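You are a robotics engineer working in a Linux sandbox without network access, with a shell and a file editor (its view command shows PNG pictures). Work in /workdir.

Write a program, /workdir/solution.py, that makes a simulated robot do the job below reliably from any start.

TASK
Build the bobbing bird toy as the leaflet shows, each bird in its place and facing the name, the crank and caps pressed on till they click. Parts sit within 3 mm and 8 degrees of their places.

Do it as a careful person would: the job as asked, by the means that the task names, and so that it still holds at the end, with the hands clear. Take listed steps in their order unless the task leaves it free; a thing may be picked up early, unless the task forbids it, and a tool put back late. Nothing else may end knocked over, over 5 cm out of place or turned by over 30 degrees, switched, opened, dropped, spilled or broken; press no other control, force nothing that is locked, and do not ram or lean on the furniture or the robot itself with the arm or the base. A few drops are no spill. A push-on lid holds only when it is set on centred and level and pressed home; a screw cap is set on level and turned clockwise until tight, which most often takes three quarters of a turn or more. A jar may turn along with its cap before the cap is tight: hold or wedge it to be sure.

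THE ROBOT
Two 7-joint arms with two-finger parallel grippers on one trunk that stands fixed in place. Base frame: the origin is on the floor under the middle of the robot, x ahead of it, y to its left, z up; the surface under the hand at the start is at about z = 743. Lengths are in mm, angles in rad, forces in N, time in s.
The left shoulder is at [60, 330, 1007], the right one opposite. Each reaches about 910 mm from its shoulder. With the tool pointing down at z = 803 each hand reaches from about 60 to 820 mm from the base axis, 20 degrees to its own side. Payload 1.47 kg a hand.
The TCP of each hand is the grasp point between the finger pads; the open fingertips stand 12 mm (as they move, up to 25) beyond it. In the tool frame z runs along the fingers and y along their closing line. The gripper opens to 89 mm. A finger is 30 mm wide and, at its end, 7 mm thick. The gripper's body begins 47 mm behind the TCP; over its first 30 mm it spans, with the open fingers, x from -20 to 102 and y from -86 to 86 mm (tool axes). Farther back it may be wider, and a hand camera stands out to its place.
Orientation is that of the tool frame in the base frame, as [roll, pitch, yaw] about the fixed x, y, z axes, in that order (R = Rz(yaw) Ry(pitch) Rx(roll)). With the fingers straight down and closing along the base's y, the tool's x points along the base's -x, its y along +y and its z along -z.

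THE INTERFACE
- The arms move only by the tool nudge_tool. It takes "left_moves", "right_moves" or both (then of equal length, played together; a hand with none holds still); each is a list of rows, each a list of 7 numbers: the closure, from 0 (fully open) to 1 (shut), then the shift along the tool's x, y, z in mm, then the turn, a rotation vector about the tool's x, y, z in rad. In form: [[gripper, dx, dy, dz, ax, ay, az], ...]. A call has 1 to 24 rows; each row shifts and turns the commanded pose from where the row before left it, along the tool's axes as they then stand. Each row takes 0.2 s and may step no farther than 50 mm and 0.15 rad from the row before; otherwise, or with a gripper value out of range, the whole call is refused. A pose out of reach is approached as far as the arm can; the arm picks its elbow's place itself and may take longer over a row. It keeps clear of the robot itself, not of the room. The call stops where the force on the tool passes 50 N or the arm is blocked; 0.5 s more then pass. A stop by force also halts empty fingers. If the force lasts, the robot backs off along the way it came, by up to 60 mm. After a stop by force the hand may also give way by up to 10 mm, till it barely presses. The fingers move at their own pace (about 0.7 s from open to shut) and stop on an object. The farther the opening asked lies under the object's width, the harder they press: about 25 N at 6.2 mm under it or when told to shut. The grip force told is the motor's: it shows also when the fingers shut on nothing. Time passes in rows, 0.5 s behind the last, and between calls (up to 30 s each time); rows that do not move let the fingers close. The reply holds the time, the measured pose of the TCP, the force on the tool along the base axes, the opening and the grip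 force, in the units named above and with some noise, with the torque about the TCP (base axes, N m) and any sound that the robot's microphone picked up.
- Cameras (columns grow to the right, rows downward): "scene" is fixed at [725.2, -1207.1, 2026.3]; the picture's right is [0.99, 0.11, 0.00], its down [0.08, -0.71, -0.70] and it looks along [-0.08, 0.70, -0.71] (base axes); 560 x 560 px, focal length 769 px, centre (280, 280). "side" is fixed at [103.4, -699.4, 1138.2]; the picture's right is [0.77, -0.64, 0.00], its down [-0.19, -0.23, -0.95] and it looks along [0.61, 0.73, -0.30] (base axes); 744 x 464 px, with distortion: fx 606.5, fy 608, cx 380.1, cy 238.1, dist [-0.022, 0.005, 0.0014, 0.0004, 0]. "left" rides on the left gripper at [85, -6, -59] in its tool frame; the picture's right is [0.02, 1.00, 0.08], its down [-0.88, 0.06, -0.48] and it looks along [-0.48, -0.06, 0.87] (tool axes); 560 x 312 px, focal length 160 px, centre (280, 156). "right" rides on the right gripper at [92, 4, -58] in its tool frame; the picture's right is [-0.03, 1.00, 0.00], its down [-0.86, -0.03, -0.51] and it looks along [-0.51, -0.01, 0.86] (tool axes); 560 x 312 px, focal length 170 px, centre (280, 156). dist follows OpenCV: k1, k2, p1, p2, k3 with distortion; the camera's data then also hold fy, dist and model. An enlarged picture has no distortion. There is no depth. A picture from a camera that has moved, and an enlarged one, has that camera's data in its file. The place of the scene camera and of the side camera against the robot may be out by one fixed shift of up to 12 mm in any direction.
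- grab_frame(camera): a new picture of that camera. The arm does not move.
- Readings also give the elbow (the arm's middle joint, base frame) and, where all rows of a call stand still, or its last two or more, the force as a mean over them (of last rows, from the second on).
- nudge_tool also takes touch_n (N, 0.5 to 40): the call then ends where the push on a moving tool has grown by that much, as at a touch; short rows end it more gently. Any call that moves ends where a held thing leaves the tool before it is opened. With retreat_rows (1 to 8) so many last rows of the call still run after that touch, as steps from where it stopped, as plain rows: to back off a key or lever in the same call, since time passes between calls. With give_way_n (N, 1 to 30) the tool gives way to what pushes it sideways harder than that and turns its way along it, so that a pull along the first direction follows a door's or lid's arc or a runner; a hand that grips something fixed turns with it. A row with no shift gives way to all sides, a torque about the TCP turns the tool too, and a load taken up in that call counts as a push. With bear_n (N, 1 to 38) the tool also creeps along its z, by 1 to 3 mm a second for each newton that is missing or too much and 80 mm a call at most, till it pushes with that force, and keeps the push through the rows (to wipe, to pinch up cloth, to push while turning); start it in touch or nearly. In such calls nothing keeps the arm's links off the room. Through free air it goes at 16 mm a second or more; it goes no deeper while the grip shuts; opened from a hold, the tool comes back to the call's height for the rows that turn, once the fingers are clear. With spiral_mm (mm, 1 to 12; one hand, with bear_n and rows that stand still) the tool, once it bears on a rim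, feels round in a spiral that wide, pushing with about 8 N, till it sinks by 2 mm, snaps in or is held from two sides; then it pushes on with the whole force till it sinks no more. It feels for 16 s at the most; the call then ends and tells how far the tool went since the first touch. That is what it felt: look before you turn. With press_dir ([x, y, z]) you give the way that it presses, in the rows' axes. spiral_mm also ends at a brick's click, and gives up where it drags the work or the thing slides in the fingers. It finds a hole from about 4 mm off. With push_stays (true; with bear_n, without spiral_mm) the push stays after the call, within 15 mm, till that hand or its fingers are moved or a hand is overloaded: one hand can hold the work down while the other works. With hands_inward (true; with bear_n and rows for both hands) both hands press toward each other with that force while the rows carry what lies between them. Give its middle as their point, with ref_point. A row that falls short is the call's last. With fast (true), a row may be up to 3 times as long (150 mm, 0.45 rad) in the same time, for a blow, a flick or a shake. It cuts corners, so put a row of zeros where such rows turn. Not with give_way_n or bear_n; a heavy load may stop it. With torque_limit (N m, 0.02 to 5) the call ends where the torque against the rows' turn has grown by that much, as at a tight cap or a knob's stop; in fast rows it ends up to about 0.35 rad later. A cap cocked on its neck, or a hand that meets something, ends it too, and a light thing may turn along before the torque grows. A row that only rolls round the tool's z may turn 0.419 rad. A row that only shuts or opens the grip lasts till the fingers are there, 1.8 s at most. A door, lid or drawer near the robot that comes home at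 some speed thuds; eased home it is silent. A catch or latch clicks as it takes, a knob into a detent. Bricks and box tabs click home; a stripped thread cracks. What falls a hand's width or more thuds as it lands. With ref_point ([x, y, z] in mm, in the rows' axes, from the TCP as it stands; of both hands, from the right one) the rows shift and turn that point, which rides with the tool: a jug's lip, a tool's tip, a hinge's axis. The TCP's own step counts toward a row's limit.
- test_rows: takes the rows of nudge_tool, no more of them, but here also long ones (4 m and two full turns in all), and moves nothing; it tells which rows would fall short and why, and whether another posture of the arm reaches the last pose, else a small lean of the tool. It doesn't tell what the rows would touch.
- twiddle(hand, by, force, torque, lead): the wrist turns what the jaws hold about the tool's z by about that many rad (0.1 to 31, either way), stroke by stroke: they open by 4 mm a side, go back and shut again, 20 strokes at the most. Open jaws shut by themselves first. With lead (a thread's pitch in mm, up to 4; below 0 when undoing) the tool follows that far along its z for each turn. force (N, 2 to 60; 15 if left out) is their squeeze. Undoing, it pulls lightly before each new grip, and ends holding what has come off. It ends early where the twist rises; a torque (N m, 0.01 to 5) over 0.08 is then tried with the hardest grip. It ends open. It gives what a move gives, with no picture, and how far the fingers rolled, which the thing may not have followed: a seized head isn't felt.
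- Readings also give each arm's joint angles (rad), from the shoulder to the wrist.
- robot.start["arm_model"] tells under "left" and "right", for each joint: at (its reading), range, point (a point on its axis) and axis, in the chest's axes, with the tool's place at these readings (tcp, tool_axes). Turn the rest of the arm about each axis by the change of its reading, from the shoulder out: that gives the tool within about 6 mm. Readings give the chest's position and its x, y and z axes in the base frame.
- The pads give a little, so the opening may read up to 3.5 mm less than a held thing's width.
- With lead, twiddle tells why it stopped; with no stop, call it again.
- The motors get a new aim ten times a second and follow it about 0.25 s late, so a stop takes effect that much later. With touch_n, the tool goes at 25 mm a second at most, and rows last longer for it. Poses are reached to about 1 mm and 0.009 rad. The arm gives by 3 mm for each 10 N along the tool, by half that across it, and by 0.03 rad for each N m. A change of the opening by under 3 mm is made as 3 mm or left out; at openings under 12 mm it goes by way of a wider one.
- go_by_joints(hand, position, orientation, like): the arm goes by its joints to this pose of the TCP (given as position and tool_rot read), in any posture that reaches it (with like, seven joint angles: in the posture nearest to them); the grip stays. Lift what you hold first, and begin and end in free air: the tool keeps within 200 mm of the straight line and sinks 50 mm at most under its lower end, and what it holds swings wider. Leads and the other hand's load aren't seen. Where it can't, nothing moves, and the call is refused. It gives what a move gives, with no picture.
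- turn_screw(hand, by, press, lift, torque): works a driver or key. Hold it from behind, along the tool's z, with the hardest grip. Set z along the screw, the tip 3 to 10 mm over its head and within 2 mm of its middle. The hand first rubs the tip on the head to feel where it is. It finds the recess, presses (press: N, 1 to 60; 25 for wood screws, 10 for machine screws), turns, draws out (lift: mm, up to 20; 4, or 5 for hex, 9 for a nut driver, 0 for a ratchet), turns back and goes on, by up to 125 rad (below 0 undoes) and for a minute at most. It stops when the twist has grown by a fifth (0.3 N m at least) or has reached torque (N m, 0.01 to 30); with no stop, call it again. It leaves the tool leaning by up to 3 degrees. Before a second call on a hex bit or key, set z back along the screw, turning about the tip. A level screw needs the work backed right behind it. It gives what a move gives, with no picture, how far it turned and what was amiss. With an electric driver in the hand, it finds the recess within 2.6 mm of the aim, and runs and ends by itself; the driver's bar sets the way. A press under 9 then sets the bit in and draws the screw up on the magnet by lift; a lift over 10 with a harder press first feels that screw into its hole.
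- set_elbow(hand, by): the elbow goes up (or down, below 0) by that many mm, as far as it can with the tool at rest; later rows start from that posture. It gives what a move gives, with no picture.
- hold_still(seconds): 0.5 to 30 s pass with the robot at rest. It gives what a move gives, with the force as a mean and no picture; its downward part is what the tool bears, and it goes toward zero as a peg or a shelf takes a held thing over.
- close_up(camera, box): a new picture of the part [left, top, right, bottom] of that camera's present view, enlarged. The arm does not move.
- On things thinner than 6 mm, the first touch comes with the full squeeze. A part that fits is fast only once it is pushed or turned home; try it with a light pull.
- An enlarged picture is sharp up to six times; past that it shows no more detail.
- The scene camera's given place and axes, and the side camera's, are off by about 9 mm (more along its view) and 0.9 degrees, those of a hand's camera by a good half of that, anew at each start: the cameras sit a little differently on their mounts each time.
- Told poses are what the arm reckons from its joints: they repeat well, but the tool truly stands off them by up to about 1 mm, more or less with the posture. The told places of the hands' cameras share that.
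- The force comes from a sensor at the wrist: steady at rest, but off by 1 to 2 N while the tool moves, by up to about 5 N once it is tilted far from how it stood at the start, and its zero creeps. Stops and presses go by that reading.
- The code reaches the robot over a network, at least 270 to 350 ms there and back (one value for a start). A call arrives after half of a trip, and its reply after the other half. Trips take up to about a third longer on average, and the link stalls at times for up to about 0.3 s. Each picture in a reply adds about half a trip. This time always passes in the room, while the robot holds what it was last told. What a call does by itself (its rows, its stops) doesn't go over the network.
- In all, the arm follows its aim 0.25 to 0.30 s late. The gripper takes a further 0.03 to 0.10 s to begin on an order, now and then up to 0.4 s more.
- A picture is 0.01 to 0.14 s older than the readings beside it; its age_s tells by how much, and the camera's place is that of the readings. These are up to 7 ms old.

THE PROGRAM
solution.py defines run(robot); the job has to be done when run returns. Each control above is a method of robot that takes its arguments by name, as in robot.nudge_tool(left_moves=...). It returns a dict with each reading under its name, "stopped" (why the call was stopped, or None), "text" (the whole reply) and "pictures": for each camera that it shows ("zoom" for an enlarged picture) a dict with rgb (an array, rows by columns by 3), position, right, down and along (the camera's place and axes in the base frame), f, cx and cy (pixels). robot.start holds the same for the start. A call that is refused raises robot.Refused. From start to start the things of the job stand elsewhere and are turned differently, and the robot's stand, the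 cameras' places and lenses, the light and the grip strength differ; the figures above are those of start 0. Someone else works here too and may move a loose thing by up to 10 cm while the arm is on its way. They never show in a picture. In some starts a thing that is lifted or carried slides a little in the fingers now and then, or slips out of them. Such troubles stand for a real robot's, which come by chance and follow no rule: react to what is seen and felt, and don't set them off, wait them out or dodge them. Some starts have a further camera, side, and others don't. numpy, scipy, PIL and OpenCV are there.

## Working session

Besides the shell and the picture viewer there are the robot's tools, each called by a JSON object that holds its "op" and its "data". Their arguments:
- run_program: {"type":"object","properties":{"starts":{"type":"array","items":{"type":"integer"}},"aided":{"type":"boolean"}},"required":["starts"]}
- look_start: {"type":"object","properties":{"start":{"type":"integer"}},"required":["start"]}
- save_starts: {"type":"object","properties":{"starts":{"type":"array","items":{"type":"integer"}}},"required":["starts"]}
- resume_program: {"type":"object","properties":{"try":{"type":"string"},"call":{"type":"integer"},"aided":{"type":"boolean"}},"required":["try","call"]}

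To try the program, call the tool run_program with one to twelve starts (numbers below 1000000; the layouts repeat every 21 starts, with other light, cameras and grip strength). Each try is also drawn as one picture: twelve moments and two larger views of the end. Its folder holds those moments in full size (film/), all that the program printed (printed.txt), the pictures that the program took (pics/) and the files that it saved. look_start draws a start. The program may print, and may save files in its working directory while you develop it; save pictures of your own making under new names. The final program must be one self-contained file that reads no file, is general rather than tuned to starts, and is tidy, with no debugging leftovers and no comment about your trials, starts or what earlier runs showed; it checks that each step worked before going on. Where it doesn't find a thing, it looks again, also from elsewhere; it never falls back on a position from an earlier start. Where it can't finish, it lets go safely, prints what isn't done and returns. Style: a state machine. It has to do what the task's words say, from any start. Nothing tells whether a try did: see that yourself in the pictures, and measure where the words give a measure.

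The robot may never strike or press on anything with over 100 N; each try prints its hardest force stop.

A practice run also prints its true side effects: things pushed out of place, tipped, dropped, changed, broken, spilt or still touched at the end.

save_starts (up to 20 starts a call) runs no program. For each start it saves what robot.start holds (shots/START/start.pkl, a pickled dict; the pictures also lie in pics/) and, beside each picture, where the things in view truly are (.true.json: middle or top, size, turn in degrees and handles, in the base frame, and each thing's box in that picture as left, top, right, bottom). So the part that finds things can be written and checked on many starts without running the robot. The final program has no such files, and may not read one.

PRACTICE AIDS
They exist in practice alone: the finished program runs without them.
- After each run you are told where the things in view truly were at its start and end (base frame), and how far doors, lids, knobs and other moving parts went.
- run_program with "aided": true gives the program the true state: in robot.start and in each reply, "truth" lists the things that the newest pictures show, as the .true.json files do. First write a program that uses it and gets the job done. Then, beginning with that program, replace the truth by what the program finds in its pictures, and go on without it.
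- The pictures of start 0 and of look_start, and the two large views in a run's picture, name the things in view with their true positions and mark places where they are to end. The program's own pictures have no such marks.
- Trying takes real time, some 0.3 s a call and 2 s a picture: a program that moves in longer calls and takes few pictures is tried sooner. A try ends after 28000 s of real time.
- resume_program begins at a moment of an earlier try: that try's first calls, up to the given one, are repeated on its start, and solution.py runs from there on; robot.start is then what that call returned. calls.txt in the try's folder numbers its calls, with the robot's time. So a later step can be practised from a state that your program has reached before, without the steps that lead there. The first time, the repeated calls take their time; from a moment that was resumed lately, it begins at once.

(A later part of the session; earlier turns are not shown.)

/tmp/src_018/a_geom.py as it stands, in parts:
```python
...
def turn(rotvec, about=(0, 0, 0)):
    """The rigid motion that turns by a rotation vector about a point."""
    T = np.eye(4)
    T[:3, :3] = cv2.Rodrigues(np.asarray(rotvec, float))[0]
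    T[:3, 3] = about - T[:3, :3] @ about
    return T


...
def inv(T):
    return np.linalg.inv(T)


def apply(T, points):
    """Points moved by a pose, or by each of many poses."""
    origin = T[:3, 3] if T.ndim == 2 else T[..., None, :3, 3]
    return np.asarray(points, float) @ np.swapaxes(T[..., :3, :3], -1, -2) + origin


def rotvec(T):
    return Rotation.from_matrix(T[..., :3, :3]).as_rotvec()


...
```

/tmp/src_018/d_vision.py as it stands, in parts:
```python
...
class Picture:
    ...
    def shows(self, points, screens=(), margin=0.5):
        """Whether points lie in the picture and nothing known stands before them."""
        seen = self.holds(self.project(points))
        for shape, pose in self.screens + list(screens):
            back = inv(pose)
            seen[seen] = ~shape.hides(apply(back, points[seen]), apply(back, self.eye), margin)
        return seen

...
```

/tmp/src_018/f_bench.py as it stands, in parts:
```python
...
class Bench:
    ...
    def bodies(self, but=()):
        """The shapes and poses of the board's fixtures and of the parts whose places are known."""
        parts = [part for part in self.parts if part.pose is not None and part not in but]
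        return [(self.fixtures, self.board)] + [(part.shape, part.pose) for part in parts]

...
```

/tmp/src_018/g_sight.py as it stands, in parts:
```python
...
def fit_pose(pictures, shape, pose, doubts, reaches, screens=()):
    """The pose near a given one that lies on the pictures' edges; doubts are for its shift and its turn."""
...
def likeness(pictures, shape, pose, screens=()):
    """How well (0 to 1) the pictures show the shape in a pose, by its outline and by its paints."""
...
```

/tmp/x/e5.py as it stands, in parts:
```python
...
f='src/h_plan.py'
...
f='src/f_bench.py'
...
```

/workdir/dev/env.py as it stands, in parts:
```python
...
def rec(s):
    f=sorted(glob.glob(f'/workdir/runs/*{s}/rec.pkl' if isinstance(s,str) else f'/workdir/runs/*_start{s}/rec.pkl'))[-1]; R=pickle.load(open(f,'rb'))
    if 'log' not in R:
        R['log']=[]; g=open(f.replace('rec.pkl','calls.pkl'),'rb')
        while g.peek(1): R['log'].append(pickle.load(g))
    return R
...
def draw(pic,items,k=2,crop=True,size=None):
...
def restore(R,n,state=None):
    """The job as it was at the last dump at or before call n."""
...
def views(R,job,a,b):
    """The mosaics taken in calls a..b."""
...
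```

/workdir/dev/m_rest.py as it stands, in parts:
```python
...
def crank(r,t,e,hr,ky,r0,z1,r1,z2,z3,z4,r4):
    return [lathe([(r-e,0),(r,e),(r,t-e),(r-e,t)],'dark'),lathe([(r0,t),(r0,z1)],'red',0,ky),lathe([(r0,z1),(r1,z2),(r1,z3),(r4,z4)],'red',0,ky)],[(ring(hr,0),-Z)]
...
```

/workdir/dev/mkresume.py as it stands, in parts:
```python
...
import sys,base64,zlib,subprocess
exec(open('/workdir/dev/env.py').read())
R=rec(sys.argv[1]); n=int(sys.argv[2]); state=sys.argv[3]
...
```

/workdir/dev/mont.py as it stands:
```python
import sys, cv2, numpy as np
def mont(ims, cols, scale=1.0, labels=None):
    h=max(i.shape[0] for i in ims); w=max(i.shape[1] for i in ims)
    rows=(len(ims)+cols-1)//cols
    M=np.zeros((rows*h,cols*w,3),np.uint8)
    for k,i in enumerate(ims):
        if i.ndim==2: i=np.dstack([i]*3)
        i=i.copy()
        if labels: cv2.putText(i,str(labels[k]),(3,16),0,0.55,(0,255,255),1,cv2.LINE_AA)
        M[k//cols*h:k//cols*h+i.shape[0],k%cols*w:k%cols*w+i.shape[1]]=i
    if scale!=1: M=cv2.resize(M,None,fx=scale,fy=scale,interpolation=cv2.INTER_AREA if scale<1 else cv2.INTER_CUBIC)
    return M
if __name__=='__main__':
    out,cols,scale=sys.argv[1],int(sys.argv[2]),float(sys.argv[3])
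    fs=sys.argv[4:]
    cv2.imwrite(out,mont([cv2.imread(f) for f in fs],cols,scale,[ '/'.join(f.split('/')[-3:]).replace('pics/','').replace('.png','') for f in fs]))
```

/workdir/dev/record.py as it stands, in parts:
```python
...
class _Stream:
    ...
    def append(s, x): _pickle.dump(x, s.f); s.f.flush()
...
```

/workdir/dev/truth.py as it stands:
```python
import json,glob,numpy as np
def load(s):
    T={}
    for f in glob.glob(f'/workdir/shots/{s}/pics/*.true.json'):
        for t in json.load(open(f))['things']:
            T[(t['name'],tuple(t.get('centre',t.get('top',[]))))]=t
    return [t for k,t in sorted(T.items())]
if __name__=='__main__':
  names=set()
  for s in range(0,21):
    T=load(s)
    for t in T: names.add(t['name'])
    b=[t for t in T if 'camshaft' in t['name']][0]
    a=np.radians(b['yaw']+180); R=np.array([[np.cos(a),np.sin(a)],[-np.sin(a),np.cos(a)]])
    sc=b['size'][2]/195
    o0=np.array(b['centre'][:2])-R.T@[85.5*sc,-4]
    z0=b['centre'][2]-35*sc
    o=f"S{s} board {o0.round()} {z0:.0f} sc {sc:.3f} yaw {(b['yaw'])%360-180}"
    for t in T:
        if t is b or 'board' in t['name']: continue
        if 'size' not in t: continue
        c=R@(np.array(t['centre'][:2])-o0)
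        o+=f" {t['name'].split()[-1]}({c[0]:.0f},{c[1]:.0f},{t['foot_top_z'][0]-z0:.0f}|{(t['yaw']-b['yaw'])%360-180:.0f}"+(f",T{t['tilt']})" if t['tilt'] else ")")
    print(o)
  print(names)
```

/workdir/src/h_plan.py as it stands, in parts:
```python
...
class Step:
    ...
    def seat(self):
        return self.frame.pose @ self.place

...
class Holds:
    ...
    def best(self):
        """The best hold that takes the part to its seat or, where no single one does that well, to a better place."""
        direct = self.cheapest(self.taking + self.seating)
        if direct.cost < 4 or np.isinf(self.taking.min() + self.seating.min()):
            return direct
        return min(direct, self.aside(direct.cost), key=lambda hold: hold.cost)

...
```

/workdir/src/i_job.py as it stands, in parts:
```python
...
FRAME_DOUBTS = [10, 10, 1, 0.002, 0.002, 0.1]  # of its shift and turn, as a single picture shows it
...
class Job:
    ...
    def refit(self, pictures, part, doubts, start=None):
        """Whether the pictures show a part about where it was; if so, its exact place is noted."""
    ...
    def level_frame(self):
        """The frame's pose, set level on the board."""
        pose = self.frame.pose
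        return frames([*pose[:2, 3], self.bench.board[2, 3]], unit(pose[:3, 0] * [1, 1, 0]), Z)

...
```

{"op": "run_program", "data": {"starts": [128,129,132,136,137,140,141,145]}}

```text
start 128: the program ran to its end; ended at 766 s after 430 calls; force stops 0; side effects: none; picture: runs/021_start128/film.png
truly, at the start (base frame, mm): toy frame middle [589.0, 37.0, 799.0], turned -78.0 degrees; camshaft middle [704.0, 40.0, 774.0], turned -178.0 degrees; guide deck middle [497.0, 258.0, 759.0], turned -52.0 degrees; push rod middle [678.0, 328.0, 779.0], turned -90.0 degrees; whittled bird middle [711.0, -212.0, 774.0], turned 53.0 degrees; push rod middle [680.0, 280.0, 779.0], turned -81.0 degrees; whittled bird middle [640.0, -266.0, 774.0], turned -177.0 degrees; push rod middle [658.0, 244.0, 779.0], turned -155.0 degrees; whittled bird middle [589.0, -118.0, 774.0], turned -69.0 degrees; acorn cap middle [679.0, 407.0, 748.0], turned -30.0 degrees; acorn cap middle [759.0, 139.0, 760.0], turned -9.0 degrees; crank disc middle [555.0, -169.0, 770.0], turned 3.0 degrees; bobbing bird toy project board middle [616.0, 41.0, 757.0], turned -88.0 degrees
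truly, at the end (base frame, mm): toy frame middle [585.0, 32.0, 799.0], turned -76.0 degrees; camshaft middle [586.0, 29.0, 795.0], turned -167.0 degrees; guide deck middle [586.0, 33.0, 829.0], turned -76.0 degrees; push rod middle [586.0, 33.0, 838.0], turned -166.0 degrees; whittled bird middle [575.0, 80.0, 885.0], turned -76.0 degrees; push rod middle [574.0, 79.0, 842.0], turned -76.0 degrees; whittled bird middle [589.0, 33.0, 880.0], turned -76.0 degrees; push rod middle [596.0, -14.0, 838.0], turned -166.0 degrees; whittled bird middle [598.0, -14.0, 880.0], turned -77.0 degrees; acorn cap middle [585.0, 117.0, 847.0], turned -62.0 degrees; acorn cap middle [623.0, -43.0, 847.0], turned -29.0 degrees; crank disc middle [610.0, -72.0, 795.0], turned 13.0 degrees; duster middle [557.0, -404.0, 758.0], its own corners [[644.0, -404.0, 739.0], [533.0, -469.0, 739.0], [557.0, -356.0, 739.0], [620.0, -388.0, 777.0]], 18% lying open; yellow plug middle [395.0, -621.0, 746.0], turned -88.0 degrees
deck: the left hand was stopped: stopped in row 6 (left hand): the held thing left the tool; the commanded pose is now the measured one
The toy is built.
sim 766 s, real 1059 s, cpu 121 s, calls 430, peak 311 MB

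start 129: the program ran to its end; ended at 709 s after 404 calls; force stops 0; side effects: none; picture: runs/021_start129/film.png
truly, at the start (base frame, mm): toy frame middle [630.0, -22.0, 796.0], turned -86.0 degrees; camshaft middle [750.0, -65.0, 771.0], turned 174.0 degrees; guide deck middle [508.0, 144.0, 754.0], turned 163.0 degrees; push rod middle [764.0, 229.0, 776.0], turned 84.0 degrees; whittled bird middle [743.0, -407.0, 771.0], turned 33.0 degrees; push rod middle [738.0, 182.0, 776.0], turned -97.0 degrees; whittled bird middle [756.0, -208.0, 771.0], turned -46.0 degrees; push rod middle [755.0, 132.0, 776.0], turned -90.0 degrees; whittled bird middle [702.0, -313.0, 771.0], turned -105.0 degrees; acorn cap middle [699.0, 182.0, 756.0], turned -130.0 degrees; acorn cap middle [720.0, 127.0, 756.0], turned 128.0 degrees; crank disc middle [572.0, -255.0, 766.0], turned -6.0 degrees; bobbing bird toy project board middle [663.0, -52.0, 753.0], turned -96.0 degrees
truly, at the end (base frame, mm): toy frame middle [631.0, -23.0, 796.0], turned -86.0 degrees; camshaft middle [631.0, -27.0, 792.0], turned -177.0 degrees; guide deck middle [631.0, -23.0, 826.0], turned -86.0 degrees; push rod middle [631.0, -23.0, 835.0], turned 94.0 degrees; whittled bird middle [628.0, 25.0, 883.0], turned -86.0 degrees; push rod middle [627.0, 25.0, 840.0], turned -86.0 degrees; whittled bird middle [635.0, -23.0, 878.0], turned -87.0 degrees; push rod middle [634.0, -72.0, 835.0], turned -86.0 degrees; whittled bird middle [635.0, -72.0, 878.0], turned -87.0 degrees; acorn cap middle [645.0, 61.0, 845.0], turned -81.0 degrees; acorn cap middle [655.0, -106.0, 845.0], turned 83.0 degrees; crank disc middle [638.0, -132.0, 791.0], turned 4.0 degrees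; duster middle [543.0, -485.0, 754.0], its own corners [[629.0, -496.0, 735.0], [511.0, -546.0, 735.0], [549.0, -437.0, 735.0], [607.0, -478.0, 772.0]], 18% lying open
The toy is built.
sim 709 s, real 949 s, cpu 117 s, calls 404, peak 320 MB

start 132: the program ran to its end; ended at 727 s after 391 calls; force stops 0; side effects: none; picture: runs/021_start132/film.png
truly, at the start (base frame, mm): toy frame middle [666.0, 79.0, 804.0], turned -78.0 degrees; camshaft middle [784.0, 111.0, 779.0], turned -169.0 degrees; guide deck middle [488.0, 245.0, 762.0], turned -166.0 degrees; push rod middle [694.0, 374.0, 785.0], turned -70.0 degrees; whittled bird middle [846.0, -100.0, 780.0], turned 96.0 degrees; push rod middle [722.0, 339.0, 785.0], turned -166.0 degrees; whittled bird middle [706.0, -181.0, 780.0], turned -173.0 degrees; push rod middle [732.0, 293.0, 785.0], turned 102.0 degrees; whittled bird middle [793.0, -59.0, 780.0], turned -78.0 degrees; acorn cap middle [694.0, 465.0, 754.0], turned 73.0 degrees; acorn cap middle [747.0, 226.0, 765.0], turned 27.0 degrees; crank disc middle [675.0, -117.0, 775.0], turned 12.0 degrees; bobbing bird toy project board middle [700.0, 97.0, 763.0], turned -78.0 degrees; duster middle [715.0, -352.0, 764.0], its own corners [[801.0, -337.0, 745.0], [703.0, -420.0, 745.0], [707.0, -304.0, 745.0], [774.0, -326.0, 782.0]], 18% lying open
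truly, at the end (base frame, mm): toy frame middle [667.0, 76.0, 804.0], turned -78.0 degrees; camshaft middle [667.0, 73.0, 800.0], turned -168.0 degrees; guide deck middle [667.0, 76.0, 833.0], turned -78.0 degrees; push rod middle [657.0, 122.0, 846.0], turned -78.0 degrees; whittled bird middle [659.0, 122.0, 888.0], turned -78.0 degrees; push rod middle [667.0, 76.0, 842.0], turned -168.0 degrees; whittled bird middle [671.0, 77.0, 883.0], turned -78.0 degrees; push rod middle [676.0, 29.0, 842.0], turned 102.0 degrees; whittled bird middle [677.0, 29.0, 883.0], turned -78.0 degrees; acorn cap middle [669.0, 159.0, 851.0], turned 40.0 degrees; acorn cap middle [702.0, 1.0, 851.0], turned 38.0 degrees; crank disc middle [689.0, -27.0, 800.0], turned 12.0 degrees; duster middle [715.0, -352.0, 764.0], its own corners [[801.0, -337.0, 745.0], [703.0, -420.0, 745.0], [707.0, -304.0, 745.0], [774.0, -326.0, 782.0]], 18% lying open; yellow plug middle [545.0, -567.0, 752.0], turned -83.0 degrees
deck: the fingers met something on their way down
The toy is built.
sim 727 s, real 971 s, cpu 135 s, calls 391, peak 319 MB

start 136: the program ran to its end; ended at 756 s after 389 calls; force stops 0; side effects: none; picture: runs/021_start136/film.png
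truly, at the start (base frame, mm): toy frame middle [638.0, 150.0, 797.0], turned -67.0 degrees; camshaft middle [755.0, 175.0, 772.0], turned -170.0 degrees; guide deck middle [517.0, 218.0, 757.0], turned 82.0 degrees; push rod middle [689.0, 461.0, 777.0], turned -167.0 degrees; whittled bird middle [776.0, -160.0, 772.0], turned 9.0 degrees; push rod middle [676.0, 409.0, 777.0], turned -91.0 degrees; whittled bird middle [731.0, -100.0, 772.0], turned 143.0 degrees; push rod middle [706.0, 365.0, 777.0], turned -168.0 degrees; whittled bird middle [818.0, 10.0, 772.0], turned 55.0 degrees; acorn cap middle [702.0, 518.0, 757.0], turned 6.0 degrees; acorn cap middle [752.0, 365.0, 757.0], turned -53.0 degrees; crank disc middle [634.0, -56.0, 767.0], turned 10.0 degrees; bobbing bird toy project board middle [667.0, 163.0, 755.0], turned -80.0 degrees
truly, at the end (base frame, mm): toy frame middle [639.0, 149.0, 797.0], turned -67.0 degrees; camshaft middle [640.0, 146.0, 793.0], turned -157.0 degrees; guide deck middle [639.0, 149.0, 827.0], turned -67.0 degrees; push rod middle [619.0, 194.0, 841.0], turned -157.0 degrees; whittled bird middle [621.0, 194.0, 884.0], turned -67.0 degrees; push rod middle [658.0, 103.0, 836.0], turned -157.0 degrees; whittled bird middle [642.0, 150.0, 879.0], turned -68.0 degrees; push rod middle [639.0, 149.0, 836.0], turned -157.0 degrees; whittled bird middle [659.0, 104.0, 879.0], turned -67.0 degrees; acorn cap middle [624.0, 233.0, 846.0], turned -15.0 degrees; acorn cap middle [689.0, 79.0, 846.0], turned -86.0 degrees; crank disc middle [681.0, 48.0, 793.0], turned 23.0 degrees; duster middle [668.0, -286.0, 755.0], its own corners [[754.0, -273.0, 736.0], [654.0, -353.0, 736.0], [661.0, -238.0, 736.0], [728.0, -261.0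, 774.0]], 18% lying open
The toy is built.
sim 756 s, real 1002 s, cpu 102 s, calls 389, peak 289 MB

start 137: the program ran to its end; ended at 758 s after 405 calls; force stops 0; side effects: none; picture: runs/021_start137/film.png
truly, at the start (base frame, mm): toy frame middle [610.0, -123.0, 803.0], turned 74.0 degrees; camshaft middle [733.0, -48.0, 777.0], turned 3.0 degrees; guide deck middle [509.0, 143.0, 762.0], turned 40.0 degrees; push rod middle [701.0, 243.0, 783.0], turned -173.0 degrees; whittled bird middle [772.0, -348.0, 778.0], turned 151.0 degrees; push rod middle [704.0, 194.0, 783.0], turned 7.0 degrees; whittled bird middle [778.0, -285.0, 778.0], turned -85.0 degrees; push rod middle [707.0, 145.0, 783.0], turned -173.0 degrees; whittled bird middle [735.0, -209.0, 778.0], turned -121.0 degrees; acorn cap middle [700.0, 328.0, 750.0], turned -141.0 degrees; acorn cap middle [658.0, 90.0, 763.0], turned 175.0 degrees; crank disc middle [588.0, -263.0, 773.0], turned 3.0 degrees; bobbing bird toy project board middle [645.0, -50.0, 760.0], turned -87.0 degrees; duster middle [594.0, -496.0, 761.0], its own corners [[681.0, -494.0, 742.0], [572.0, -561.0, 742.0], [593.0, -447.0, 742.0], [657.0, -478.0, 779.0]], 18% lying open
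truly, at the end (base frame, mm): toy frame middle [612.0, -119.0, 803.0], turned 73.0 degrees; camshaft middle [613.0, -116.0, 799.0], turned 163.0 degrees; guide deck middle [612.0, -119.0, 833.0], turned 73.0 degrees; push rod middle [597.0, -165.0, 846.0], turned -107.0 degrees; whittled bird middle [594.0, -164.0, 889.0], turned 72.0 degrees; push rod middle [627.0, -72.0, 842.0], turned 73.0 degrees; whittled bird middle [608.0, -117.0, 884.0], turned 73.0 degrees; push rod middle [612.0, -119.0, 842.0], turned -107.0 degrees; whittled bird middle [625.0, -72.0, 885.0], turned 72.0 degrees; acorn cap middle [618.0, -34.0, 851.0], turned 104.0 degrees; acorn cap middle [568.0, -192.0, 851.0], turned 157.0 degrees; crank disc middle [644.0, -16.0, 798.0], turned 163.0 degrees; duster middle [594.0, -496.0, 760.0], its own corners [[682.0, -494.0, 742.0], [572.0, -561.0, 742.0], [593.0, -447.0, 742.0], [657.0, -479.0, 779.0]], 17% lying open
The toy is built.
sim 758 s, real 1042 s, cpu 112 s, calls 405, peak 279 MB

start 140: the program ran to its end; ended at 546 s after 311 calls; force stops 0; side effects: none; picture: runs/021_start140/film.png
truly, at the start (base frame, mm): toy frame middle [574.0, -25.0, 789.0], turned -102.0 degrees; camshaft middle [710.0, -39.0, 765.0], turned -178.0 degrees; guide deck middle [452.0, 27.0, 746.0], turned -87.0 degrees; push rod middle [667.0, 228.0, 770.0], turned -4.0 degrees; whittled bird middle [665.0, -330.0, 765.0], turned -14.0 degrees; push rod middle [689.0, 196.0, 770.0], turned -180.0 degrees; whittled bird middle [734.0, -335.0, 765.0], turned 146.0 degrees; push rod middle [690.0, 149.0, 770.0], turned 94.0 degrees; whittled bird middle [615.0, -212.0, 765.0], turned -161.0 degrees; acorn cap middle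 [752.0, 203.0, 751.0], turned -9.0 degrees; acorn cap middle [659.0, -44.0, 751.0], turned 155.0 degrees; crank disc middle [563.0, -243.0, 761.0], turned 2.0 degrees; bobbing bird toy project board middle [625.0, -38.0, 748.0], turned -88.0 degrees
truly, at the end (base frame, mm): toy frame middle [573.0, -27.0, 789.0], turned -102.0 degrees; camshaft middle [572.0, -30.0, 786.0], turned 167.0 degrees; guide deck middle [573.0, -27.0, 818.0], turned -102.0 degrees; push rod middle [573.0, -27.0, 827.0], turned -12.0 degrees; whittled bird middle [587.0, 18.0, 873.0], turned -102.0 degrees; push rod middle [583.0, 19.0, 831.0], turned 168.0 degrees; whittled bird middle [577.0, -28.0, 868.0], turned -102.0 degrees; push rod middle [563.0, -73.0, 827.0], turned 78.0 degrees; whittled bird middle [565.0, -74.0, 869.0], turned -102.0 degrees; acorn cap middle [574.0, -110.0, 836.0], turned -38.0 degrees; acorn cap middle [608.0, 48.0, 836.0], turned 158.0 degrees; crank disc middle [551.0, -130.0, 785.0], turned -12.0 degrees; duster middle [549.0, -487.0, 750.0], its own corners [[636.0, -489.0, 731.0], [524.0, -551.0, 731.0], [550.0, -438.0, 731.0], [612.0, -472.0, 768.0]], 18% lying open
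The toy is built.
sim 546 s, real 786 s, cpu 94 s, calls 311, peak 282 MB

start 141: the program ran to its end; ended at 735 s after 381 calls; force stops 0; side effects: none; picture: runs/021_start141/film.png
truly, at the start (base frame, mm): toy frame middle [597.0, -4.0, 795.0], turned -91.0 degrees; camshaft middle [730.0, -25.0, 771.0], turned -2.0 degrees; guide deck middle [501.0, 182.0, 756.0], turned -145.0 degrees; push rod middle [699.0, 260.0, 776.0], turned -157.0 degrees; whittled bird middle [772.0, -356.0, 771.0], turned 80.0 degrees; push rod middle [742.0, 192.0, 776.0], turned -176.0 degrees; whittled bird middle [721.0, -264.0, 771.0], turned 123.0 degrees; push rod middle [722.0, 165.0, 776.0], turned 92.0 degrees; whittled bird middle [742.0, -206.0, 771.0], turned -87.0 degrees; acorn cap middle [638.0, 206.0, 757.0], turned 92.0 degrees; acorn cap middle [758.0, -107.0, 757.0], turned 91.0 degrees; crank disc middle [571.0, -220.0, 766.0], turned -2.0 degrees; bobbing bird toy project board middle [645.0, -18.0, 754.0], turned -92.0 degrees
truly, at the end (base frame, mm): toy frame middle [600.0, -9.0, 795.0], turned -92.0 degrees; camshaft middle [599.0, -12.0, 791.0], turned -2.0 degrees; guide deck middle [600.0, -9.0, 824.0], turned -92.0 degrees; push rod middle [601.0, 39.0, 837.0], turned 178.0 degrees; whittled bird middle [605.0, 38.0, 879.0], turned -91.0 degrees; push rod middle [598.0, -56.0, 834.0], turned 178.0 degrees; whittled bird middle [602.0, -11.0, 874.0], turned -91.0 degrees; push rod middle [600.0, -9.0, 832.0], turned 88.0 degrees; whittled bird middle [600.0, -57.0, 876.0], turned -92.0 degrees; acorn cap middle [621.0, 71.0, 842.0], turned 65.0 degrees; acorn cap middle [616.0, -90.0, 842.0], turned 106.0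 degrees; crank disc middle [596.0, -114.0, 791.0], turned -2.0 degrees; duster middle [555.0, -458.0, 755.0], its own corners [[641.0, -464.0, 736.0], [527.0, -521.0, 736.0], [558.0, -410.0, 736.0], [618.0, -446.0, 774.0]], 18% lying open
cap: the fingers didn't close on it as they should
rod: the left hand was stopped: stopped in row 3 (left hand): the held thing left the tool; the commanded pose is now the measured one
The toy is built.
sim 735 s, real 970 s, cpu 91 s, calls 381, peak 291 MB

start 145: the program ran to its end; ended at 760 s after 425 calls; force stops 0; side effects: none; picture: runs/021_start145/film.png
truly, at the start (base frame, mm): toy frame middle [564.0, -26.0, 789.0], turned -107.0 degrees; camshaft middle [707.0, -32.0, 765.0], turned 0.0 degrees; guide deck middle [489.0, 162.0, 751.0], turned 82.0 degrees; push rod middle [691.0, 248.0, 770.0], turned -178.0 degrees; whittled bird middle [759.0, -175.0, 765.0], turned -73.0 degrees; push rod middle [691.0, 201.0, 770.0], turned 90.0 degrees; whittled bird middle [749.0, -282.0, 765.0], turned 136.0 degrees; push rod middle [692.0, 154.0, 770.0], turned -88.0 degrees; whittled bird middle [607.0, -310.0, 765.0], turned 129.0 degrees; acorn cap middle [731.0, 271.0, 751.0], turned -138.0 degrees; acorn cap middle [753.0, 133.0, 751.0], turned -136.0 degrees; crank disc middle [558.0, -231.0, 761.0], turned 1.0 degrees; bobbing bird toy project board middle [623.0, -29.0, 749.0], turned -90.0 degrees
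truly, at the end (base frame, mm): toy frame middle [566.0, -25.0, 789.0], turned -108.0 degrees; camshaft middle [565.0, -28.0, 786.0], turned -18.0 degrees; guide deck middle [566.0, -25.0, 818.0], turned -108.0 degrees; push rod middle [566.0, -25.0, 826.0], turned 162.0 degrees; whittled bird middle [584.0, 18.0, 872.0], turned -108.0 degrees; push rod middle [581.0, 20.0, 831.0], turned 72.0 degrees; whittled bird middle [568.0, -26.0, 867.0], turned -108.0 degrees; push rod middle [551.0, -70.0, 827.0], turned -108.0 degrees; whittled bird middle [553.0, -71.0, 869.0], turned -108.0 degrees; acorn cap middle [608.0, 45.0, 836.0], turned -161.0 degrees; acorn cap middle [559.0, -106.0, 836.0], turned -158.0 degrees; crank disc middle [534.0, -124.0, 785.0], turned -18.0 degrees; duster middle [549.0, -472.0, 750.0], its own corners [[636.0, -474.0, 731.0], [524.0, -536.0, 731.0], [551.0, -424.0, 731.0], [613.0, -458.0, 769.0]], 18% lying open
The toy is built.
sim 760 s, real 990 s, cpu 95 s, calls 425, peak 311 MB
```

```bash
cd /workdir && for d in runs/021_*; do echo "== $d"; grep -E "leans|straightened|TROUBLE|(short|check|final) [a-z]* bird|Trace|Error" $d/log.txt | cut -c1-200; done
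```

```text
== runs/021_start128
[161] TROUBLE the left hand was stopped: stopped in row 6 (left hand): the held thing left the tool; the commanded pose is now the measured one
[327] short red bird 1.19 [ 0.23 -0.03  1.19] MISS 0 1.5 right F [-0.3 -0.3  1.3]
[332] check red bird [1.23 0.64 0.07]
[346] short white bird 1.38 [ 0.5  -0.43  1.38] MISS 0 1.5 right F [-0.4 -0.2  1.1]
[351] check white bird [0.8  1.47 0.27]
[365] short green bird 1.08 [0.09 0.19 1.08] MISS 0 1.5 right F [-0.4 -0.1  1.2]
[370] check green bird [ 0.08 -2.03  0.1 ]
[381] final red bird [1.08 1.01 0.99] [-2.85  0.04 -0.09]
[381] final white bird [0.59 1.02 1.57] [-2.52  0.42  0.1 ]
[381] final green bird [ 0.05 -0.89  1.26] [ 1.1  -0.07 -0.06]
[381] leans ('red bird', [1.2, 2.4], [1.8, 2.4, 2.8]) ('white bird', [0.4, 2.0], [1.7, 2.0, 2.5]) ('green bird', [-0.3, -1.4], [-1.4, -1.4, -0.8])
[389] straightened red bird [-3.65  0.81 -0.02] [-3.5   0.82  0.35] [-0.3 -0.1  0.7]
[394] check red bird [ 0.86 -0.16 -0.01]
[404] final red bird [0.51 0.21 0.66] [-0.56 -0.07  0.1 ]
[404] final white bird [0.22 1.   0.86] [-2.37  0.22  0.14]
[404] final green bird [-0.15 -1.05  0.72] [ 1.68 -0.07  0.03]
[404] leans ('red bird', [0.7, 0.4], [0.3, 0.4, 1.3]) ('white bird', [0.5, 2.2], [1.8, 2.2, 2.6]) ('green bird', [0.2, -1.7], [-2.0, -1.7, -0.9])
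[412] straightened white bird [-3.33  0.01 -0.02] [-3.35 -0.48  1.98] [-0.6  0.   0.8]
[417] check white bird [0.51 0.31 0.19]
[427] final red bird [ 0.44 -0.94  0.64] [ 0.86 -0.04  0.09]
[427] final white bird [0.54 0.68 1.13] [-0.32 -0.28  0.07]
[427] final green bird [ 0.   -0.93  0.78] [ 1.77 -0.07 -0.11]
[427] leans ('red bird', [0.5, -1.3], [-1.3, -2.1, -0.4]) ('white bird', [0.4, 0.7], [0.7, 0.5, 1.6]) ('green bird', [0.0, -1.7], [-1.7, -2.0, -0.9])
== runs/021_start129
[297] short red bird 1.04 [0.31 0.33 1.04] MISS 0 1.5 right F [ 0.1 -0.1  0.4]
[302] check red bird [-0.35  2.23 -0.01]
[317] short white bird 1.06 [ 0.03 -0.08  1.06] MISS 0 1.5 right F [ 0.3 -0.1  0.2]
[322] check white bird [-0.32  2.19  0.19]
[338] short green bird 0.49 [-0.2   0.2   0.49] MISS 0 1.5 right F [ 0.1 -0.2  0.9]
[343] check green bird [-0.67 -0.43 -0.01]
[353] final red bird [-0.98  1.22  0.16] [-2.33 -0.22  0.21]
[353] final white bird [-0.06  1.2   0.54] [-1.85 -0.46 -0.12]
[353] final green bird [-0.48 -0.14  0.47] [ 0.33 -0.25  0.03]
[353] leans ('red bird', [-0.5, 2.5], [1.9, 2.5, 3.0]) ('white bird', [-0.4, 2.2], [1.8, 2.2, 2.6]) ('green bird', [-0.7, 0.0], [-0.5, 0.0, 0.4])
[362] straightened red bird [-3.55 -0.88 -0.03] [-4.01 -1.35  0.72] [0.5 0.5 0.1]
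[367] check red bird [ 0.21 -1.95  0.13]
[378] final red bird [ 0.4  -1.03  0.16] [ 2.32 -0.32  0.14]
[378] final white bird [-0.09  1.16  0.81] [-2.17 -0.12 -0.05]
[378] final green bird [-0.41 -0.15  0.26] [ 0.41 -0.15  0.04]
[378] leans ('red bird', [0.4, -2.1], [-1.9, -2.1, -2.1]) ('white bird', [-0.1, 2.1], [2.4, 2.1, 2.0]) ('green bird', [-0.5, -0.3], [-0.2, -0.6, -0.3])
[385] straightened red bird [3.13 0.86 0.01] [ 3.1  -0.29  0.23] [0.5 0.4 0.2]
[390] check red bird [ 0.08 -1.64  0.1 ]
[401] final red bird [ 0.02 -0.76  0.43] [ 2.46 -0.21  0.51]
[401] final white bird [-0.29  1.06  0.79] [-0.99 -0.2  -0.14]
[401] final green bird [-0.54 -0.19  0.41] [ 1.41 -0.1   0.  ]
[401] leans ('red bird', [-0.3, -1.8], [-1.8, -1.8, -1.5]) ('white bird', [-0.6, 1.6], [1.5, 1.6, 1.7]) ('green bird', [-0.8, -0.6], [-0.6, -1.0, -0.6])
== runs/021_start132
[150] TROUBLE the fingers met something on their way down
[330] short red bird 0.47 [ 0.38 -0.7   0.47] MISS 0 1.5 left F [-0.1  0.5 -0.1]
[335] check red bird [0.27 1.64 0.29]
[350] short white bird 0.72 [ 0.23 -0.19  0.73] MISS 0 1.5 right F [ 0.3  0.3 -0.5]
[355] check white bird [-0.42  1.71  0.14]
[370] short green bird 1.04 [-0.25  0.06  1.04] MISS 0 1.5 right F [-0.2  0.3  0.1]
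[375] check green bird [-0.   -1.89  0.11]
[388] final red bird [ 0.28 -0.36  0.26] [ 1.03  0.12 -0.19]
[388] final white bird [-0.06  1.    0.57] [-1.41  0.04  0.12]
[388] final green bird [ 0.14 -0.87  0.28] [ 2.18 -0.01  0.31]
[388] leans ('red bird', [0.3, -0.7], [-0.7, -0.2, -1.0]) ('white bird', [-0.1, 1.8], [1.8, 2.1, 1.7]) ('green bird', [0.0, -1.6], [-1.6, -1.4, -1.8])
== runs/021_start136
[273] short red bird 0.82 [0.25 0.13 0.82] MISS 0 1.5 left F [0.  0.  0.3]
[278] check red bird [-0.41  2.    0.06]
[310] short white bird 1.63 [ 0.12 -0.17  1.63] MISS 0 1.5 left F [0.2 0.2 0.2]
[315] check white bird [0.47 2.15 0.22]
[347] short green bird 0.41 [0.62 0.08 0.41] MISS 0 1.5 left F [-0.1  0.2  0.1]
[352] check green bird [ 0.16 -0.04  0.06]
[362] final red bird [-0.22  1.07  0.17] [-2.61 -0.24  0.13]
[362] final white bird [0.34 1.17 0.76] [-2.53 -0.14 -0.5 ]
[362] final green bird [ 0.31 -0.21  0.42] [-0.17 -0.31  0.14]
[362] leans ('red bird', [-0.3, 2.1], [2.1, 1.8, 2.3]) ('white bird', [0.5, 2.1], [2.1, 2.1, 2.3]) ('green bird', [0.2, -0.2], [-0.2, -0.4, 0.1])
[371] straightened red bird [-2.79 -1.66 -0.  ] [-2.91 -1.41  0.25] [-0.1 -0.1  0.4]
[376] check red bird [ 0.36 -1.28  0.02]
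[386] final red bird [ 0.3  -1.   -0.53] [ 0.77 -0.15  0.28]
[386] final white bird [0.52 0.91 0.25] [-1.59 -0.19 -0.52]
[386] final green bird [ 0.26 -0.74 -0.28] [ 1.7  -0.22  0.23]
[386] leans ('red bird', [0.2, -1.4], [-0.9, -1.9, -1.4]) ('white bird', [0.6, 1.4], [1.9, 1.1, 1.4]) ('green bird', [0.1, -1.7], [-1.0, -1.8, -1.7])
== runs/021_start137
[317] short red bird 1.05 [0.22 0.16 1.05] MISS 0 1.5 right F [-0.4  0.4 -0.4]
[322] check red bird [ 0.49 -1.27  0.01]
[339] short white bird 1.16 [ 0.99 -0.12  1.16] MISS 0 1.5 right F [-0.2  0.4  0.2]
[344] check white bird [ 0.36 -0.2   0.1 ]
[363] short green bird 1.13 [0.52 0.27 1.13] MISS 0 1.5 right F [-0.1  0.3  0.1]
[368] check green bird [ 0.49 -2.57  0.02]
[378] final red bird [0.28 0.54 0.25] [-1.73 -0.24 -0.22]
[378] final white bird [0.49 0.39 0.54] [-1.8  -0.12 -0.08]
[378] final green bird [ 0.5  -1.46  0.71] [ 2.23 -0.06 -0.03]
[378] leans ('red bird', [0.3, 1.8], [1.9, 1.8, 0.9]) ('white bird', [0.4, 1.7], [1.7, 1.7, 0.8]) ('green bird', [0.5, -2.1], [-1.9, -2.1, -2.9])
[385] straightened green bird [-3.3   0.18 -0.03] [-3.16  0.21  0.37] [0.2 0.1 1.3]
[390] check green bird [ 0.73 -1.28 -0.02]
[402] final red bird [ 0.57  0.73 -0.06] [-1.28 -0.08 -0.18]
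[402] final white bird [0.53 0.74 0.62] [-1.96  0.21  0.08]
[402] final green bird [ 0.56 -0.81  0.08] [ 0.9   0.06 -0.2 ]
[402] leans ('red bird', [0.8, 1.3], [1.3, 1.4, 1.1]) ('white bird', [0.7, 1.6], [1.6, 1.6, 1.4]) ('green bird', [0.6, -1.3], [-1.4, -1.3, -1.2])
== runs/021_start140
[254] short red bird 0.87 [-0.62  0.13  0.87] MISS 0 1.5 right F [ 0.2 -0.2  0.1]
[259] check red bird [-0.05  0.04  0.17]
[273] short white bird 1.16 [ 0.09 -0.32  1.16] MISS 0 1.5 right F [ 0.  -0.4  0.2]
[278] check white bird [-0.34  1.42  0.12]
[293] short green bird 1.32 [-0.07  0.13  1.32] MISS 0 1.5 right F [ 0.2 -0.3 -0.1]
[298] check green bird [-0.18 -1.32  0.  ]
[308] final red bird [-0.12  0.58  0.18] [-2.58 -0.13  0.28]
[308] final white bird [-0.37  0.61  0.8 ] [-2.55 -0.05  0.24]
[308] final green bird [ 0.08 -0.87  0.48] [ 0.16 -0.42  0.31]
[308] leans ('red bird', [0.2, 1.7], [1.4, 2.0, 1.7]) ('white bird', [-0.1, 1.8], [1.8, 1.8, 1.5]) ('green bird', [0.0, -1.0], [-1.0, -0.7, -1.2])
== runs/021_start141
[139] TROUBLE the fingers didn't close on it as they should
[229] TROUBLE the left hand was stopped: stopped in row 3 (left hand): the held thing left the tool; the commanded pose is now the measured one
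[304] short red bird 0.23 [-0.26 -0.14  0.23] MISS 0 1.5 right F [-0.4 -0.1 -0.1]
[309] check red bird [-0.12  1.09 -0.19]
[324] short white bird 9.87 [ 0.9  -0.08  9.87] MISS 0 1.5 right F [-0.3 -0.6  1.3]
[326] short white bird 9.57 [-0.1  -0.08  9.57] MISS 0 2.5 right F [-0.1 -0.5  1.6]
[328] short white bird 3.17 [-1.1  -0.58  3.17] MISS 0 3.5 right F [-0.1 -0.9  0.3]
[330] short white bird 3.27 [-0.5  -0.28  3.27] MISS 0 4.5 right F [-0.1 -0.6  0.1]
[332] short white bird 3.77 [-1.    0.12  3.77] MISS 0 0 right F [-0.1 -0.6  0.2]
[342] short white bird 6.7 [-0.16 -0.92  6.7 ] MISS 1 1.5 right F [-0.3 -0.7 -0.1]
[344] short white bird 2.7 [-0.46 -0.32  2.7 ] MISS 1 2.5 right F [-0.2 -0.7  0.3]
[349] check white bird [ 1.48  1.02 -0.03]
[363] short green bird 1.16 [0.02 0.2  1.16] MISS 0 1.5 right F [-0.3 -1.   0.4]
[368] check green bird [-0.41 -0.9   0.1 ]
[378] final red bird [-0.34  0.66 -1.38] [-1.84 -0.63  0.42]
[378] final white bird [ 0.77  0.21 -0.69] [0.16 0.81 0.52]
[378] final green bird [-0.2  -0.44  0.37] [ 0.68 -0.61 -0.43]
[378] leans ('red bird', [-0.4, 1.5], [2.0, 1.5, 1.4]) ('white bird', [1.1, 0.2], [0.8, -0.1, 0.2]) ('green bird', [-0.4, -0.5], [-0.5, -0.0, -0.6])
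== runs/021_start145
[298] short red bird 0.76 [-0.23  0.55  0.76] MISS 0 1.5 right F [-0.3  0.1  0.5]
[303] check red bird [-0.83  0.92 -0.06]
[317] short white bird 8.5 [1.4  0.22 8.49] MISS 0 1.5 right F [-0.1 -0.3  1.4]
[319] short white bird 8.0 [2.1  0.22 7.99] MISS 0 2.5 right F [ 0.  -0.3  1.7]
[321] short white bird 3.2 [3.1  0.72 3.19] MISS 0 3.5 right F [0.1 0.1 0.3]
[323] short white bird 3.2 [3.4  0.32 3.19] MISS 0 4.5 right F [-0.3  0.   0.5]
[325] short white bird 3.6 [3.2  0.42 3.59] MISS 0 0 right F [-0.2  0.   0. ]
[334] short white bird 8.69 [0.69 0.32 8.69] MISS 1 1.5 right F [-0.2  0.1  1.3]
[336] short white bird 7.99 [1.79 0.22 7.99] MISS 1 2.5 right F [-0.7 -0.1  2.1]
[338] short white bird 2.3 [-2.91  0.12  2.29] MISS 1 3.5 right F [1.5 0.3 1. ]
[343] check white bird [-0.85  0.12 -0.05]
[357] short green bird 1.14 [-0.3   0.04  1.13] MISS 0 1.5 right F [-0.1 -0.2  0.4]
[362] check green bird [ 0.24 -1.96  0.23]
[374] final red bird [-1.05 -0.96 -0.53] [1.11 0.05 0.14]
[374] final white bird [-0.82 -0.94 -0.7 ] [1.18 0.08 0.23]
[374] final green bird [-1.21 -1.37  0.47] [ 2.17  0.12 -0.01]
[374] leans ('red bird', [-1.2, -1.7], [-1.8, -1.4, -1.7]) ('white bird', [-1.3, -1.5], [-1.1, -1.6, -1.5]) ('green bird', [-1.3, -2.1], [-2.1, -2.0, -2.7])
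[382] straightened red bird [ 1.92 -2.57 -0.01] [ 1.66 -3.63  0.26] [-0.3  0.8  0.6]
[387] check red bird [ 2.4   1.37 -0.09]
[398] final red bird [ 0.63  0.88 -0.27] [-1.37  1.76  0.18]
[398] final white bird [-0.63 -1.19 -0.1 ] [1.31 0.05 0.15]
[398] final green bird [-0.76 -1.48  0.9 ] [ 2.52 -0.41 -0.05]
[398] leans ('red bird', [1.2, 1.4], [1.3, 1.4, 1.5]) ('white bird', [-0.4, -1.5], [-1.4, -1.7, -1.5]) ('green bird', [-0.6, -2.1], [-2.8, -2.1, -1.8])
[406] straightened green bird [ 2.69 -1.84 -0.  ] [ 3.09 -1.36 -0.69] [0.1 0.6 2.2]
[411] check green bird [ 0.54 -1.11  0.14]
[422] final red bird [-0.78  1.01 -0.45] [-2.01 -0.29  0.17]
[422] final white bird [-0.5   0.29 -0.22] [-0.15 -0.29  0.02]
[422] final green bird [-0.34 -0.3   1.27] [ 0.11 -0.37 -0.61]
[422] leans ('red bird', [-0.8, 1.5], [1.6, 1.3, 1.5]) ('white bird', [-0.9, 0.2], [0.2, 0.2, -0.0]) ('green bird', [-0.4, -0.1], [0.1, -0.8, -0.1])
```

```bash
cd /workdir && grep -E "^ *\[3(1[0-9]|2[0-9]|3[0-9]|4[0-3])\]" runs/021_start145/log.txt | cut -c1-250; sed -n '/^class Part/,/^def camera_pose/p' solution.py | head -42
```

```text
[310] in hand white bird 0.84 -0.18 [-0.44  0.16  0.04] [-0.04  0.04  0.37] 
[310] == CARRY
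[310] vantage [30.  0.  0.]
  [311] 556s go_by r [596.3, -27.1, 917.6] F[-0.4, 0.2, 0.4] gap 21.6  
[311] == LINE_UP
[312] in hand white bird 0.87 -0.18 [-0.43  0.13 -0.02] [0.07 0.04 0.35] 
[313] refit frame 0.97 [-0.02  0.09  0.73] [-0.33 -0.39  0.08]
[314] refit rod 0.93 [ 0.86  0.18 -0.02] [-0.75 -0.17 -0.75]
[314] host [ 0.94  0.12 -0.  ]
[314] == INSERT
  [315] 560s nudge r [566.5, -26.7, 917.6] F[-0.3, 0.2, 0.4] gap 21.6 {'touch_n': 8} 
  [316] 561s nudge r [566.5, -26.9, 900.7] F[0.5, -0.6, 0.6] gap 21.6  
[316] settle [-0.11  0.19  0.  ] [ 0.31 -1.14  1.61]
  [317] 564s nudge r [567.7, -26.5, 895.5] F[-0.1, -0.3, 1.4] gap 21.6 {'touch_n': 5} {'stopped': 'stopped in row 6 (right hand): the force on the tool changed by as much as was asked; the ', 'stopped in row 6 (right hand)': 'the force on the tool ch
[317] short white bird 8.5 [1.4  0.22 8.49] MISS 0 1.5 right F [-0.1 -0.3  1.4]
  [318] 568s nudge r [566.6, -26.9, 895.3] F[0.8, -0.1, 4.8] gap 21.6  
  [319] 569s nudge r [568.4, -26.5, 895.0] F[0.0, -0.3, 1.7] gap 21.6 {'touch_n': 5} {'stopped': 'stopped in row 2 (right hand): the force on the tool changed by as much as was asked; the ', 'stopped in row 2 (right hand)': 'the force on the tool cha
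[319] short white bird 8.0 [2.1  0.22 7.99] MISS 0 2.5 right F [ 0.  -0.3  1.7]
  [320] 574s nudge r [568.0, -26.6, 894.3] F[0.2, 0.3, 0.3] gap 21.6  
  [321] 575s nudge r [569.4, -26.0, 890.2] F[0.1, 0.1, 0.3] gap 21.6 {'touch_n': 5} 
[321] short white bird 3.2 [3.1  0.72 3.19] MISS 0 3.5 right F [0.1 0.1 0.3]
  [322] 579s nudge r [568.2, -26.6, 889.5] F[0.1, -0.3, 0.2] gap 21.6  
  [323] 580s nudge r [569.7, -26.4, 890.2] F[-0.3, 0.0, 0.5] gap 21.6 {'touch_n': 5} 
[323] short white bird 3.2 [3.4  0.32 3.19] MISS 0 4.5 right F [-0.3  0.   0.5]
  [324] 585s nudge r [568.0, -26.5, 889.2] F[0.1, 0.3, 0.5] gap 21.6  
  [325] 586s nudge r [569.5, -26.3, 890.6] F[-0.2, 0.0, 0.0] gap 21.6 {'touch_n': 5} 
[325] short white bird 3.6 [3.2  0.42 3.59] MISS 0 0 right F [-0.2  0.   0. ]
  [326] 588s nudge r [598.5, -27.6, 919.2] F[0.0, 0.1, 0.4] gap 21.6  
[326] == LINE_UP
[327] in hand white bird 0.85 -0.18 [0.68 0.1  0.08] [-0.5   1.87  0.48] 
[328] refit frame 0.92 [ 1.92 -0.04 -0.3 ] [-0.11 -0.21  0.09]
[329] refit rod 0.95 [-0.62  0.22 -0.01] [-0.29 -0.42  0.09]
[329] host [ 0.11  0.48 -0.01]
[329] == INSERT
  [330] 592s nudge r [568.7, -26.8, 919.4] F[0.1, 0.4, 0.6] gap 21.6 {'touch_n': 8} 
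  [331] 594s nudge r [569.0, -26.5, 902.2] F[-0.3, 0.0, 0.6] gap 21.6  
[331] settle [-2.66 -0.36 -0.  ] [-4.03  6.39 -3.7 ]
  [332] 595s nudge r [567.1, -26.7, 902.4] F[0.0, 0.0, 0.5] gap 21.6  
[332] settle [-0.76 -0.16  0.  ] [-4.03  6.39 -3.7 ]
  [333] 596s nudge r [566.5, -26.7, 902.1] F[0.0, 0.1, 0.3] gap 21.6  
[333] settle [-0.16 -0.16  0.  ] [-4.03  6.39 -3.7 ]
  [334] 598s nudge r [567.3, -26.4, 895.4] F[-0.2, 0.1, 1.3] gap 21.6 {'touch_n': 5} {'stopped': 'stopped in row 6 (right hand): the force on the tool changed by as much as was asked; the ', 'stopped in row 6 (right hand)': 'the force on the tool cha
[334] short white bird 8.69 [0.69 0.32 8.69] MISS 1 1.5 right F [-0.2  0.1  1.3]
  [335] 602s nudge r [566.6, -27.2, 894.6] F[0.3, 0.0, 4.8] gap 21.6  
  [336] 604s nudge r [568.4, -26.5, 894.7] F[-0.7, -0.1, 2.1] gap 21.6 {'touch_n': 5} {'stopped': 'stopped in row 2 (right hand): the force on the tool changed by as much as was asked; the ', 'stopped in row 2 (right hand)': 'the force on the tool ch
[336] short white bird 7.99 [1.79 0.22 7.99] MISS 1 2.5 right F [-0.7 -0.1  2.1]
  [337] 608s nudge r [569.3, -26.6, 893.2] F[-0.1, 0.5, 0.3] gap 21.6  
[337] AIM LOST [-6.32 -1.01 -1.48]
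  [338] 610s nudge r [563.7, -26.6, 889.0] F[1.5, 0.3, 1.0] gap 21.6 {'touch_n': 5} 
[338] short white bird 2.3 [-2.91  0.12  2.29] MISS 1 3.5 right F [1.5 0.3 1. ]
[338] seated white bird 0 [-2.91  0.12  2.29]
[338] == RELEASE
  [339] 611s nudge r [562.6, -26.3, 889.1] F[0.8, -0.4, 0.1] gap 21.6  
  [340] 613s nudge r [562.8, -26.1, 889.5] F[-0.1, -0.2, 0.5] gap 31.5  
  [341] 615s nudge r [562.1, -25.9, 959.7] F[-0.1, 0.2, 0.3] gap 31.5  
[342] refit frame 0.69 [-0.25  0.1  -0.5 ] [ 0.15  0.11 -0.14]
[343] refit white bird 0.94 [ 5.2   0.27 -2.94] [-0.03  1.63 -0.11]
[343] check white bird [-0.85  0.12 -0.05]
[343] == PLAN
[343] == PLAN
[343] hold green bird 0.0 False right [   0.63   -0.78    0.      0.      0.     -1.    609.55 -308.07  783.71] False
[343] == APPROACH
class Part:
    """One part of the kit: its form, the ways it can lie, where it is and where it belongs."""

    def __init__(self, kind, scale, paint=None):
        self.kind, self.name = kind, BIRD_NAMES.get(paint, kind)
        self.pose = self.in_hand = self.taken = None  # in the room; in the tool, as seen and as first gripped
        self.twins = np.eye(4)[None]
        if kind == "frame":
            self.shape, self.paint, self.undersides = frame_shape(scale), "wood", [-Z]
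        elif kind == "camshaft":
            self.shape, self.paint, self.undersides = shaft_shape(scale), "red", [-Y, X, Y, -X]
        elif kind == "crank":
            self.shape, self.paint = crank_shape(scale), "dark"
            self.undersides = [-Y, -Z, X, -X, Y, unit((0, 0.5, 0.87))]
        elif kind == "deck":
            self.shape, self.paint, self.undersides = deck_shape(scale), "dark", [-Z, -Y, Y]
            self.twins = spins(Y, 2, self.shape.centre)
        elif kind == "cap":
            self.shape, self.paint, self.undersides = cap_shape(scale), "brown", [-Z, X, Z]
            self.twins = spins(Z, 24)
        elif kind == "rod":
            self.shape, self.paint, self.undersides = rod_shape(scale), "pale", [-Z, X]
            self.twins = (spins(Y, 2, self.shape.centre)[:, None] @ spins(Z, 4)).reshape(-1, 4, 4)
        else:
            self.shape, self.paint, self.undersides = bird_shape(scale, paint), paint, [-Z, X, -X]

    def lying(self, underside):
        """Its distinct poses on that side, with its middle over the origin."""
        pose = turn(swing(underside, -Z))
        middle = apply(pose, self.shape.centre)
        pose = shift(-middle[0], -middle[1], -apply(pose, self.shape.corners)[:, 2].min()) @ pose
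        alike = np.sum(self.twins[:, :3, :3] @ underside @ underside > 0.999)
        return headings(pose, np.arange(0, 360 / alike, 5 if self.shape.radius > 60 else 15))

# --------------------------------------------------------------------------- pictures


def camera_pose(data):
```

```bash
cd /workdir && cat > /tmp/spin.py <<'EOF'
import sys; sys.dont_write_bytecode=True
exec(open('/workdir/dev/env.py').read())
def LOG(*a): pass
ims=[]
for s in sys.argv[1:]:
    R=rec(s); out=[]
    keys=[k for k in R['keep'] if k[1]=='INSPECT']; n=keys[-1][0]
    job=restore(R,n,'INSPECT'); pics=views(R,job,n+1,n+16)[:3]; st=job.steps[1]; crank=st.part; res=[]
    for p in pics:
        if not job.refit([p],job.frame,FRAME_DOUBTS,job.level_frame()): continue
        scr=job.bench.bodies([crank]); best=None
        for a in range(-40,41,10):
            T=fit_pose([p],crank.shape,st.seat@turn(Z*np.radians(a)),[.4,.2,1.5,1e-3,1e-3,.2],(3,2,1,.6),scr); sc=likeness([p],crank.shape,T,scr)
            if best is None or sc>best[0]: best=(sc,T)
        vis=p.shows(apply(best[1],np.array([[0,-12.6,27.]])*job.bench.scale),scr)[0]
        if vis: res.append('%.0f(%.2f)'%(np.degrees(rotvec(inv(st.seat)@best[1])[2]),best[0])); im=draw(p,[(crank.shape,best[1])],2,size=(200,200))
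    if res:
        c=np.zeros((200,200,3),np.uint8); c[:im.shape[0],:im.shape[1]]=im[:200,:200]; cv2.putText(c,s[-3:]+' '+res[-1],(2,14),0,.5,(0,255,255),1); ims.append(c)
    print(s,res,flush=True)
while len(ims)%6: ims.append(0*ims[0])
cv2.imwrite('/tmp/a.png',np.vstack([np.hstack(ims[i:i+6]) for i in range(0,len(ims),6)]))
EOF
python /tmp/spin.py $(ls runs | grep -E "^(017|021)_")
```

```text
017_start100 ['0(0.91)']
017_start84 ['10(0.96)']
017_start88 ['0(0.95)', '-0(0.95)']
017_start89 ['0(0.91)', '-0(0.94)']
017_start91 ['0(0.89)']
017_start94 ['-0(0.93)']
017_start95 ['10(0.91)']
017_start97 ['10(0.94)', '10(0.84)']
017_start99 ['0(0.97)']
021_start128 ['-0(0.92)']
021_start129 ['0(0.94)', '10(0.90)']
021_start132 []
021_start136 ['10(0.88)']
021_start137 ['0(0.97)']
021_start140 ['10(0.98)']
021_start141 ['20(0.94)']
021_start145 ['20(0.91)', '20(0.83)']
```

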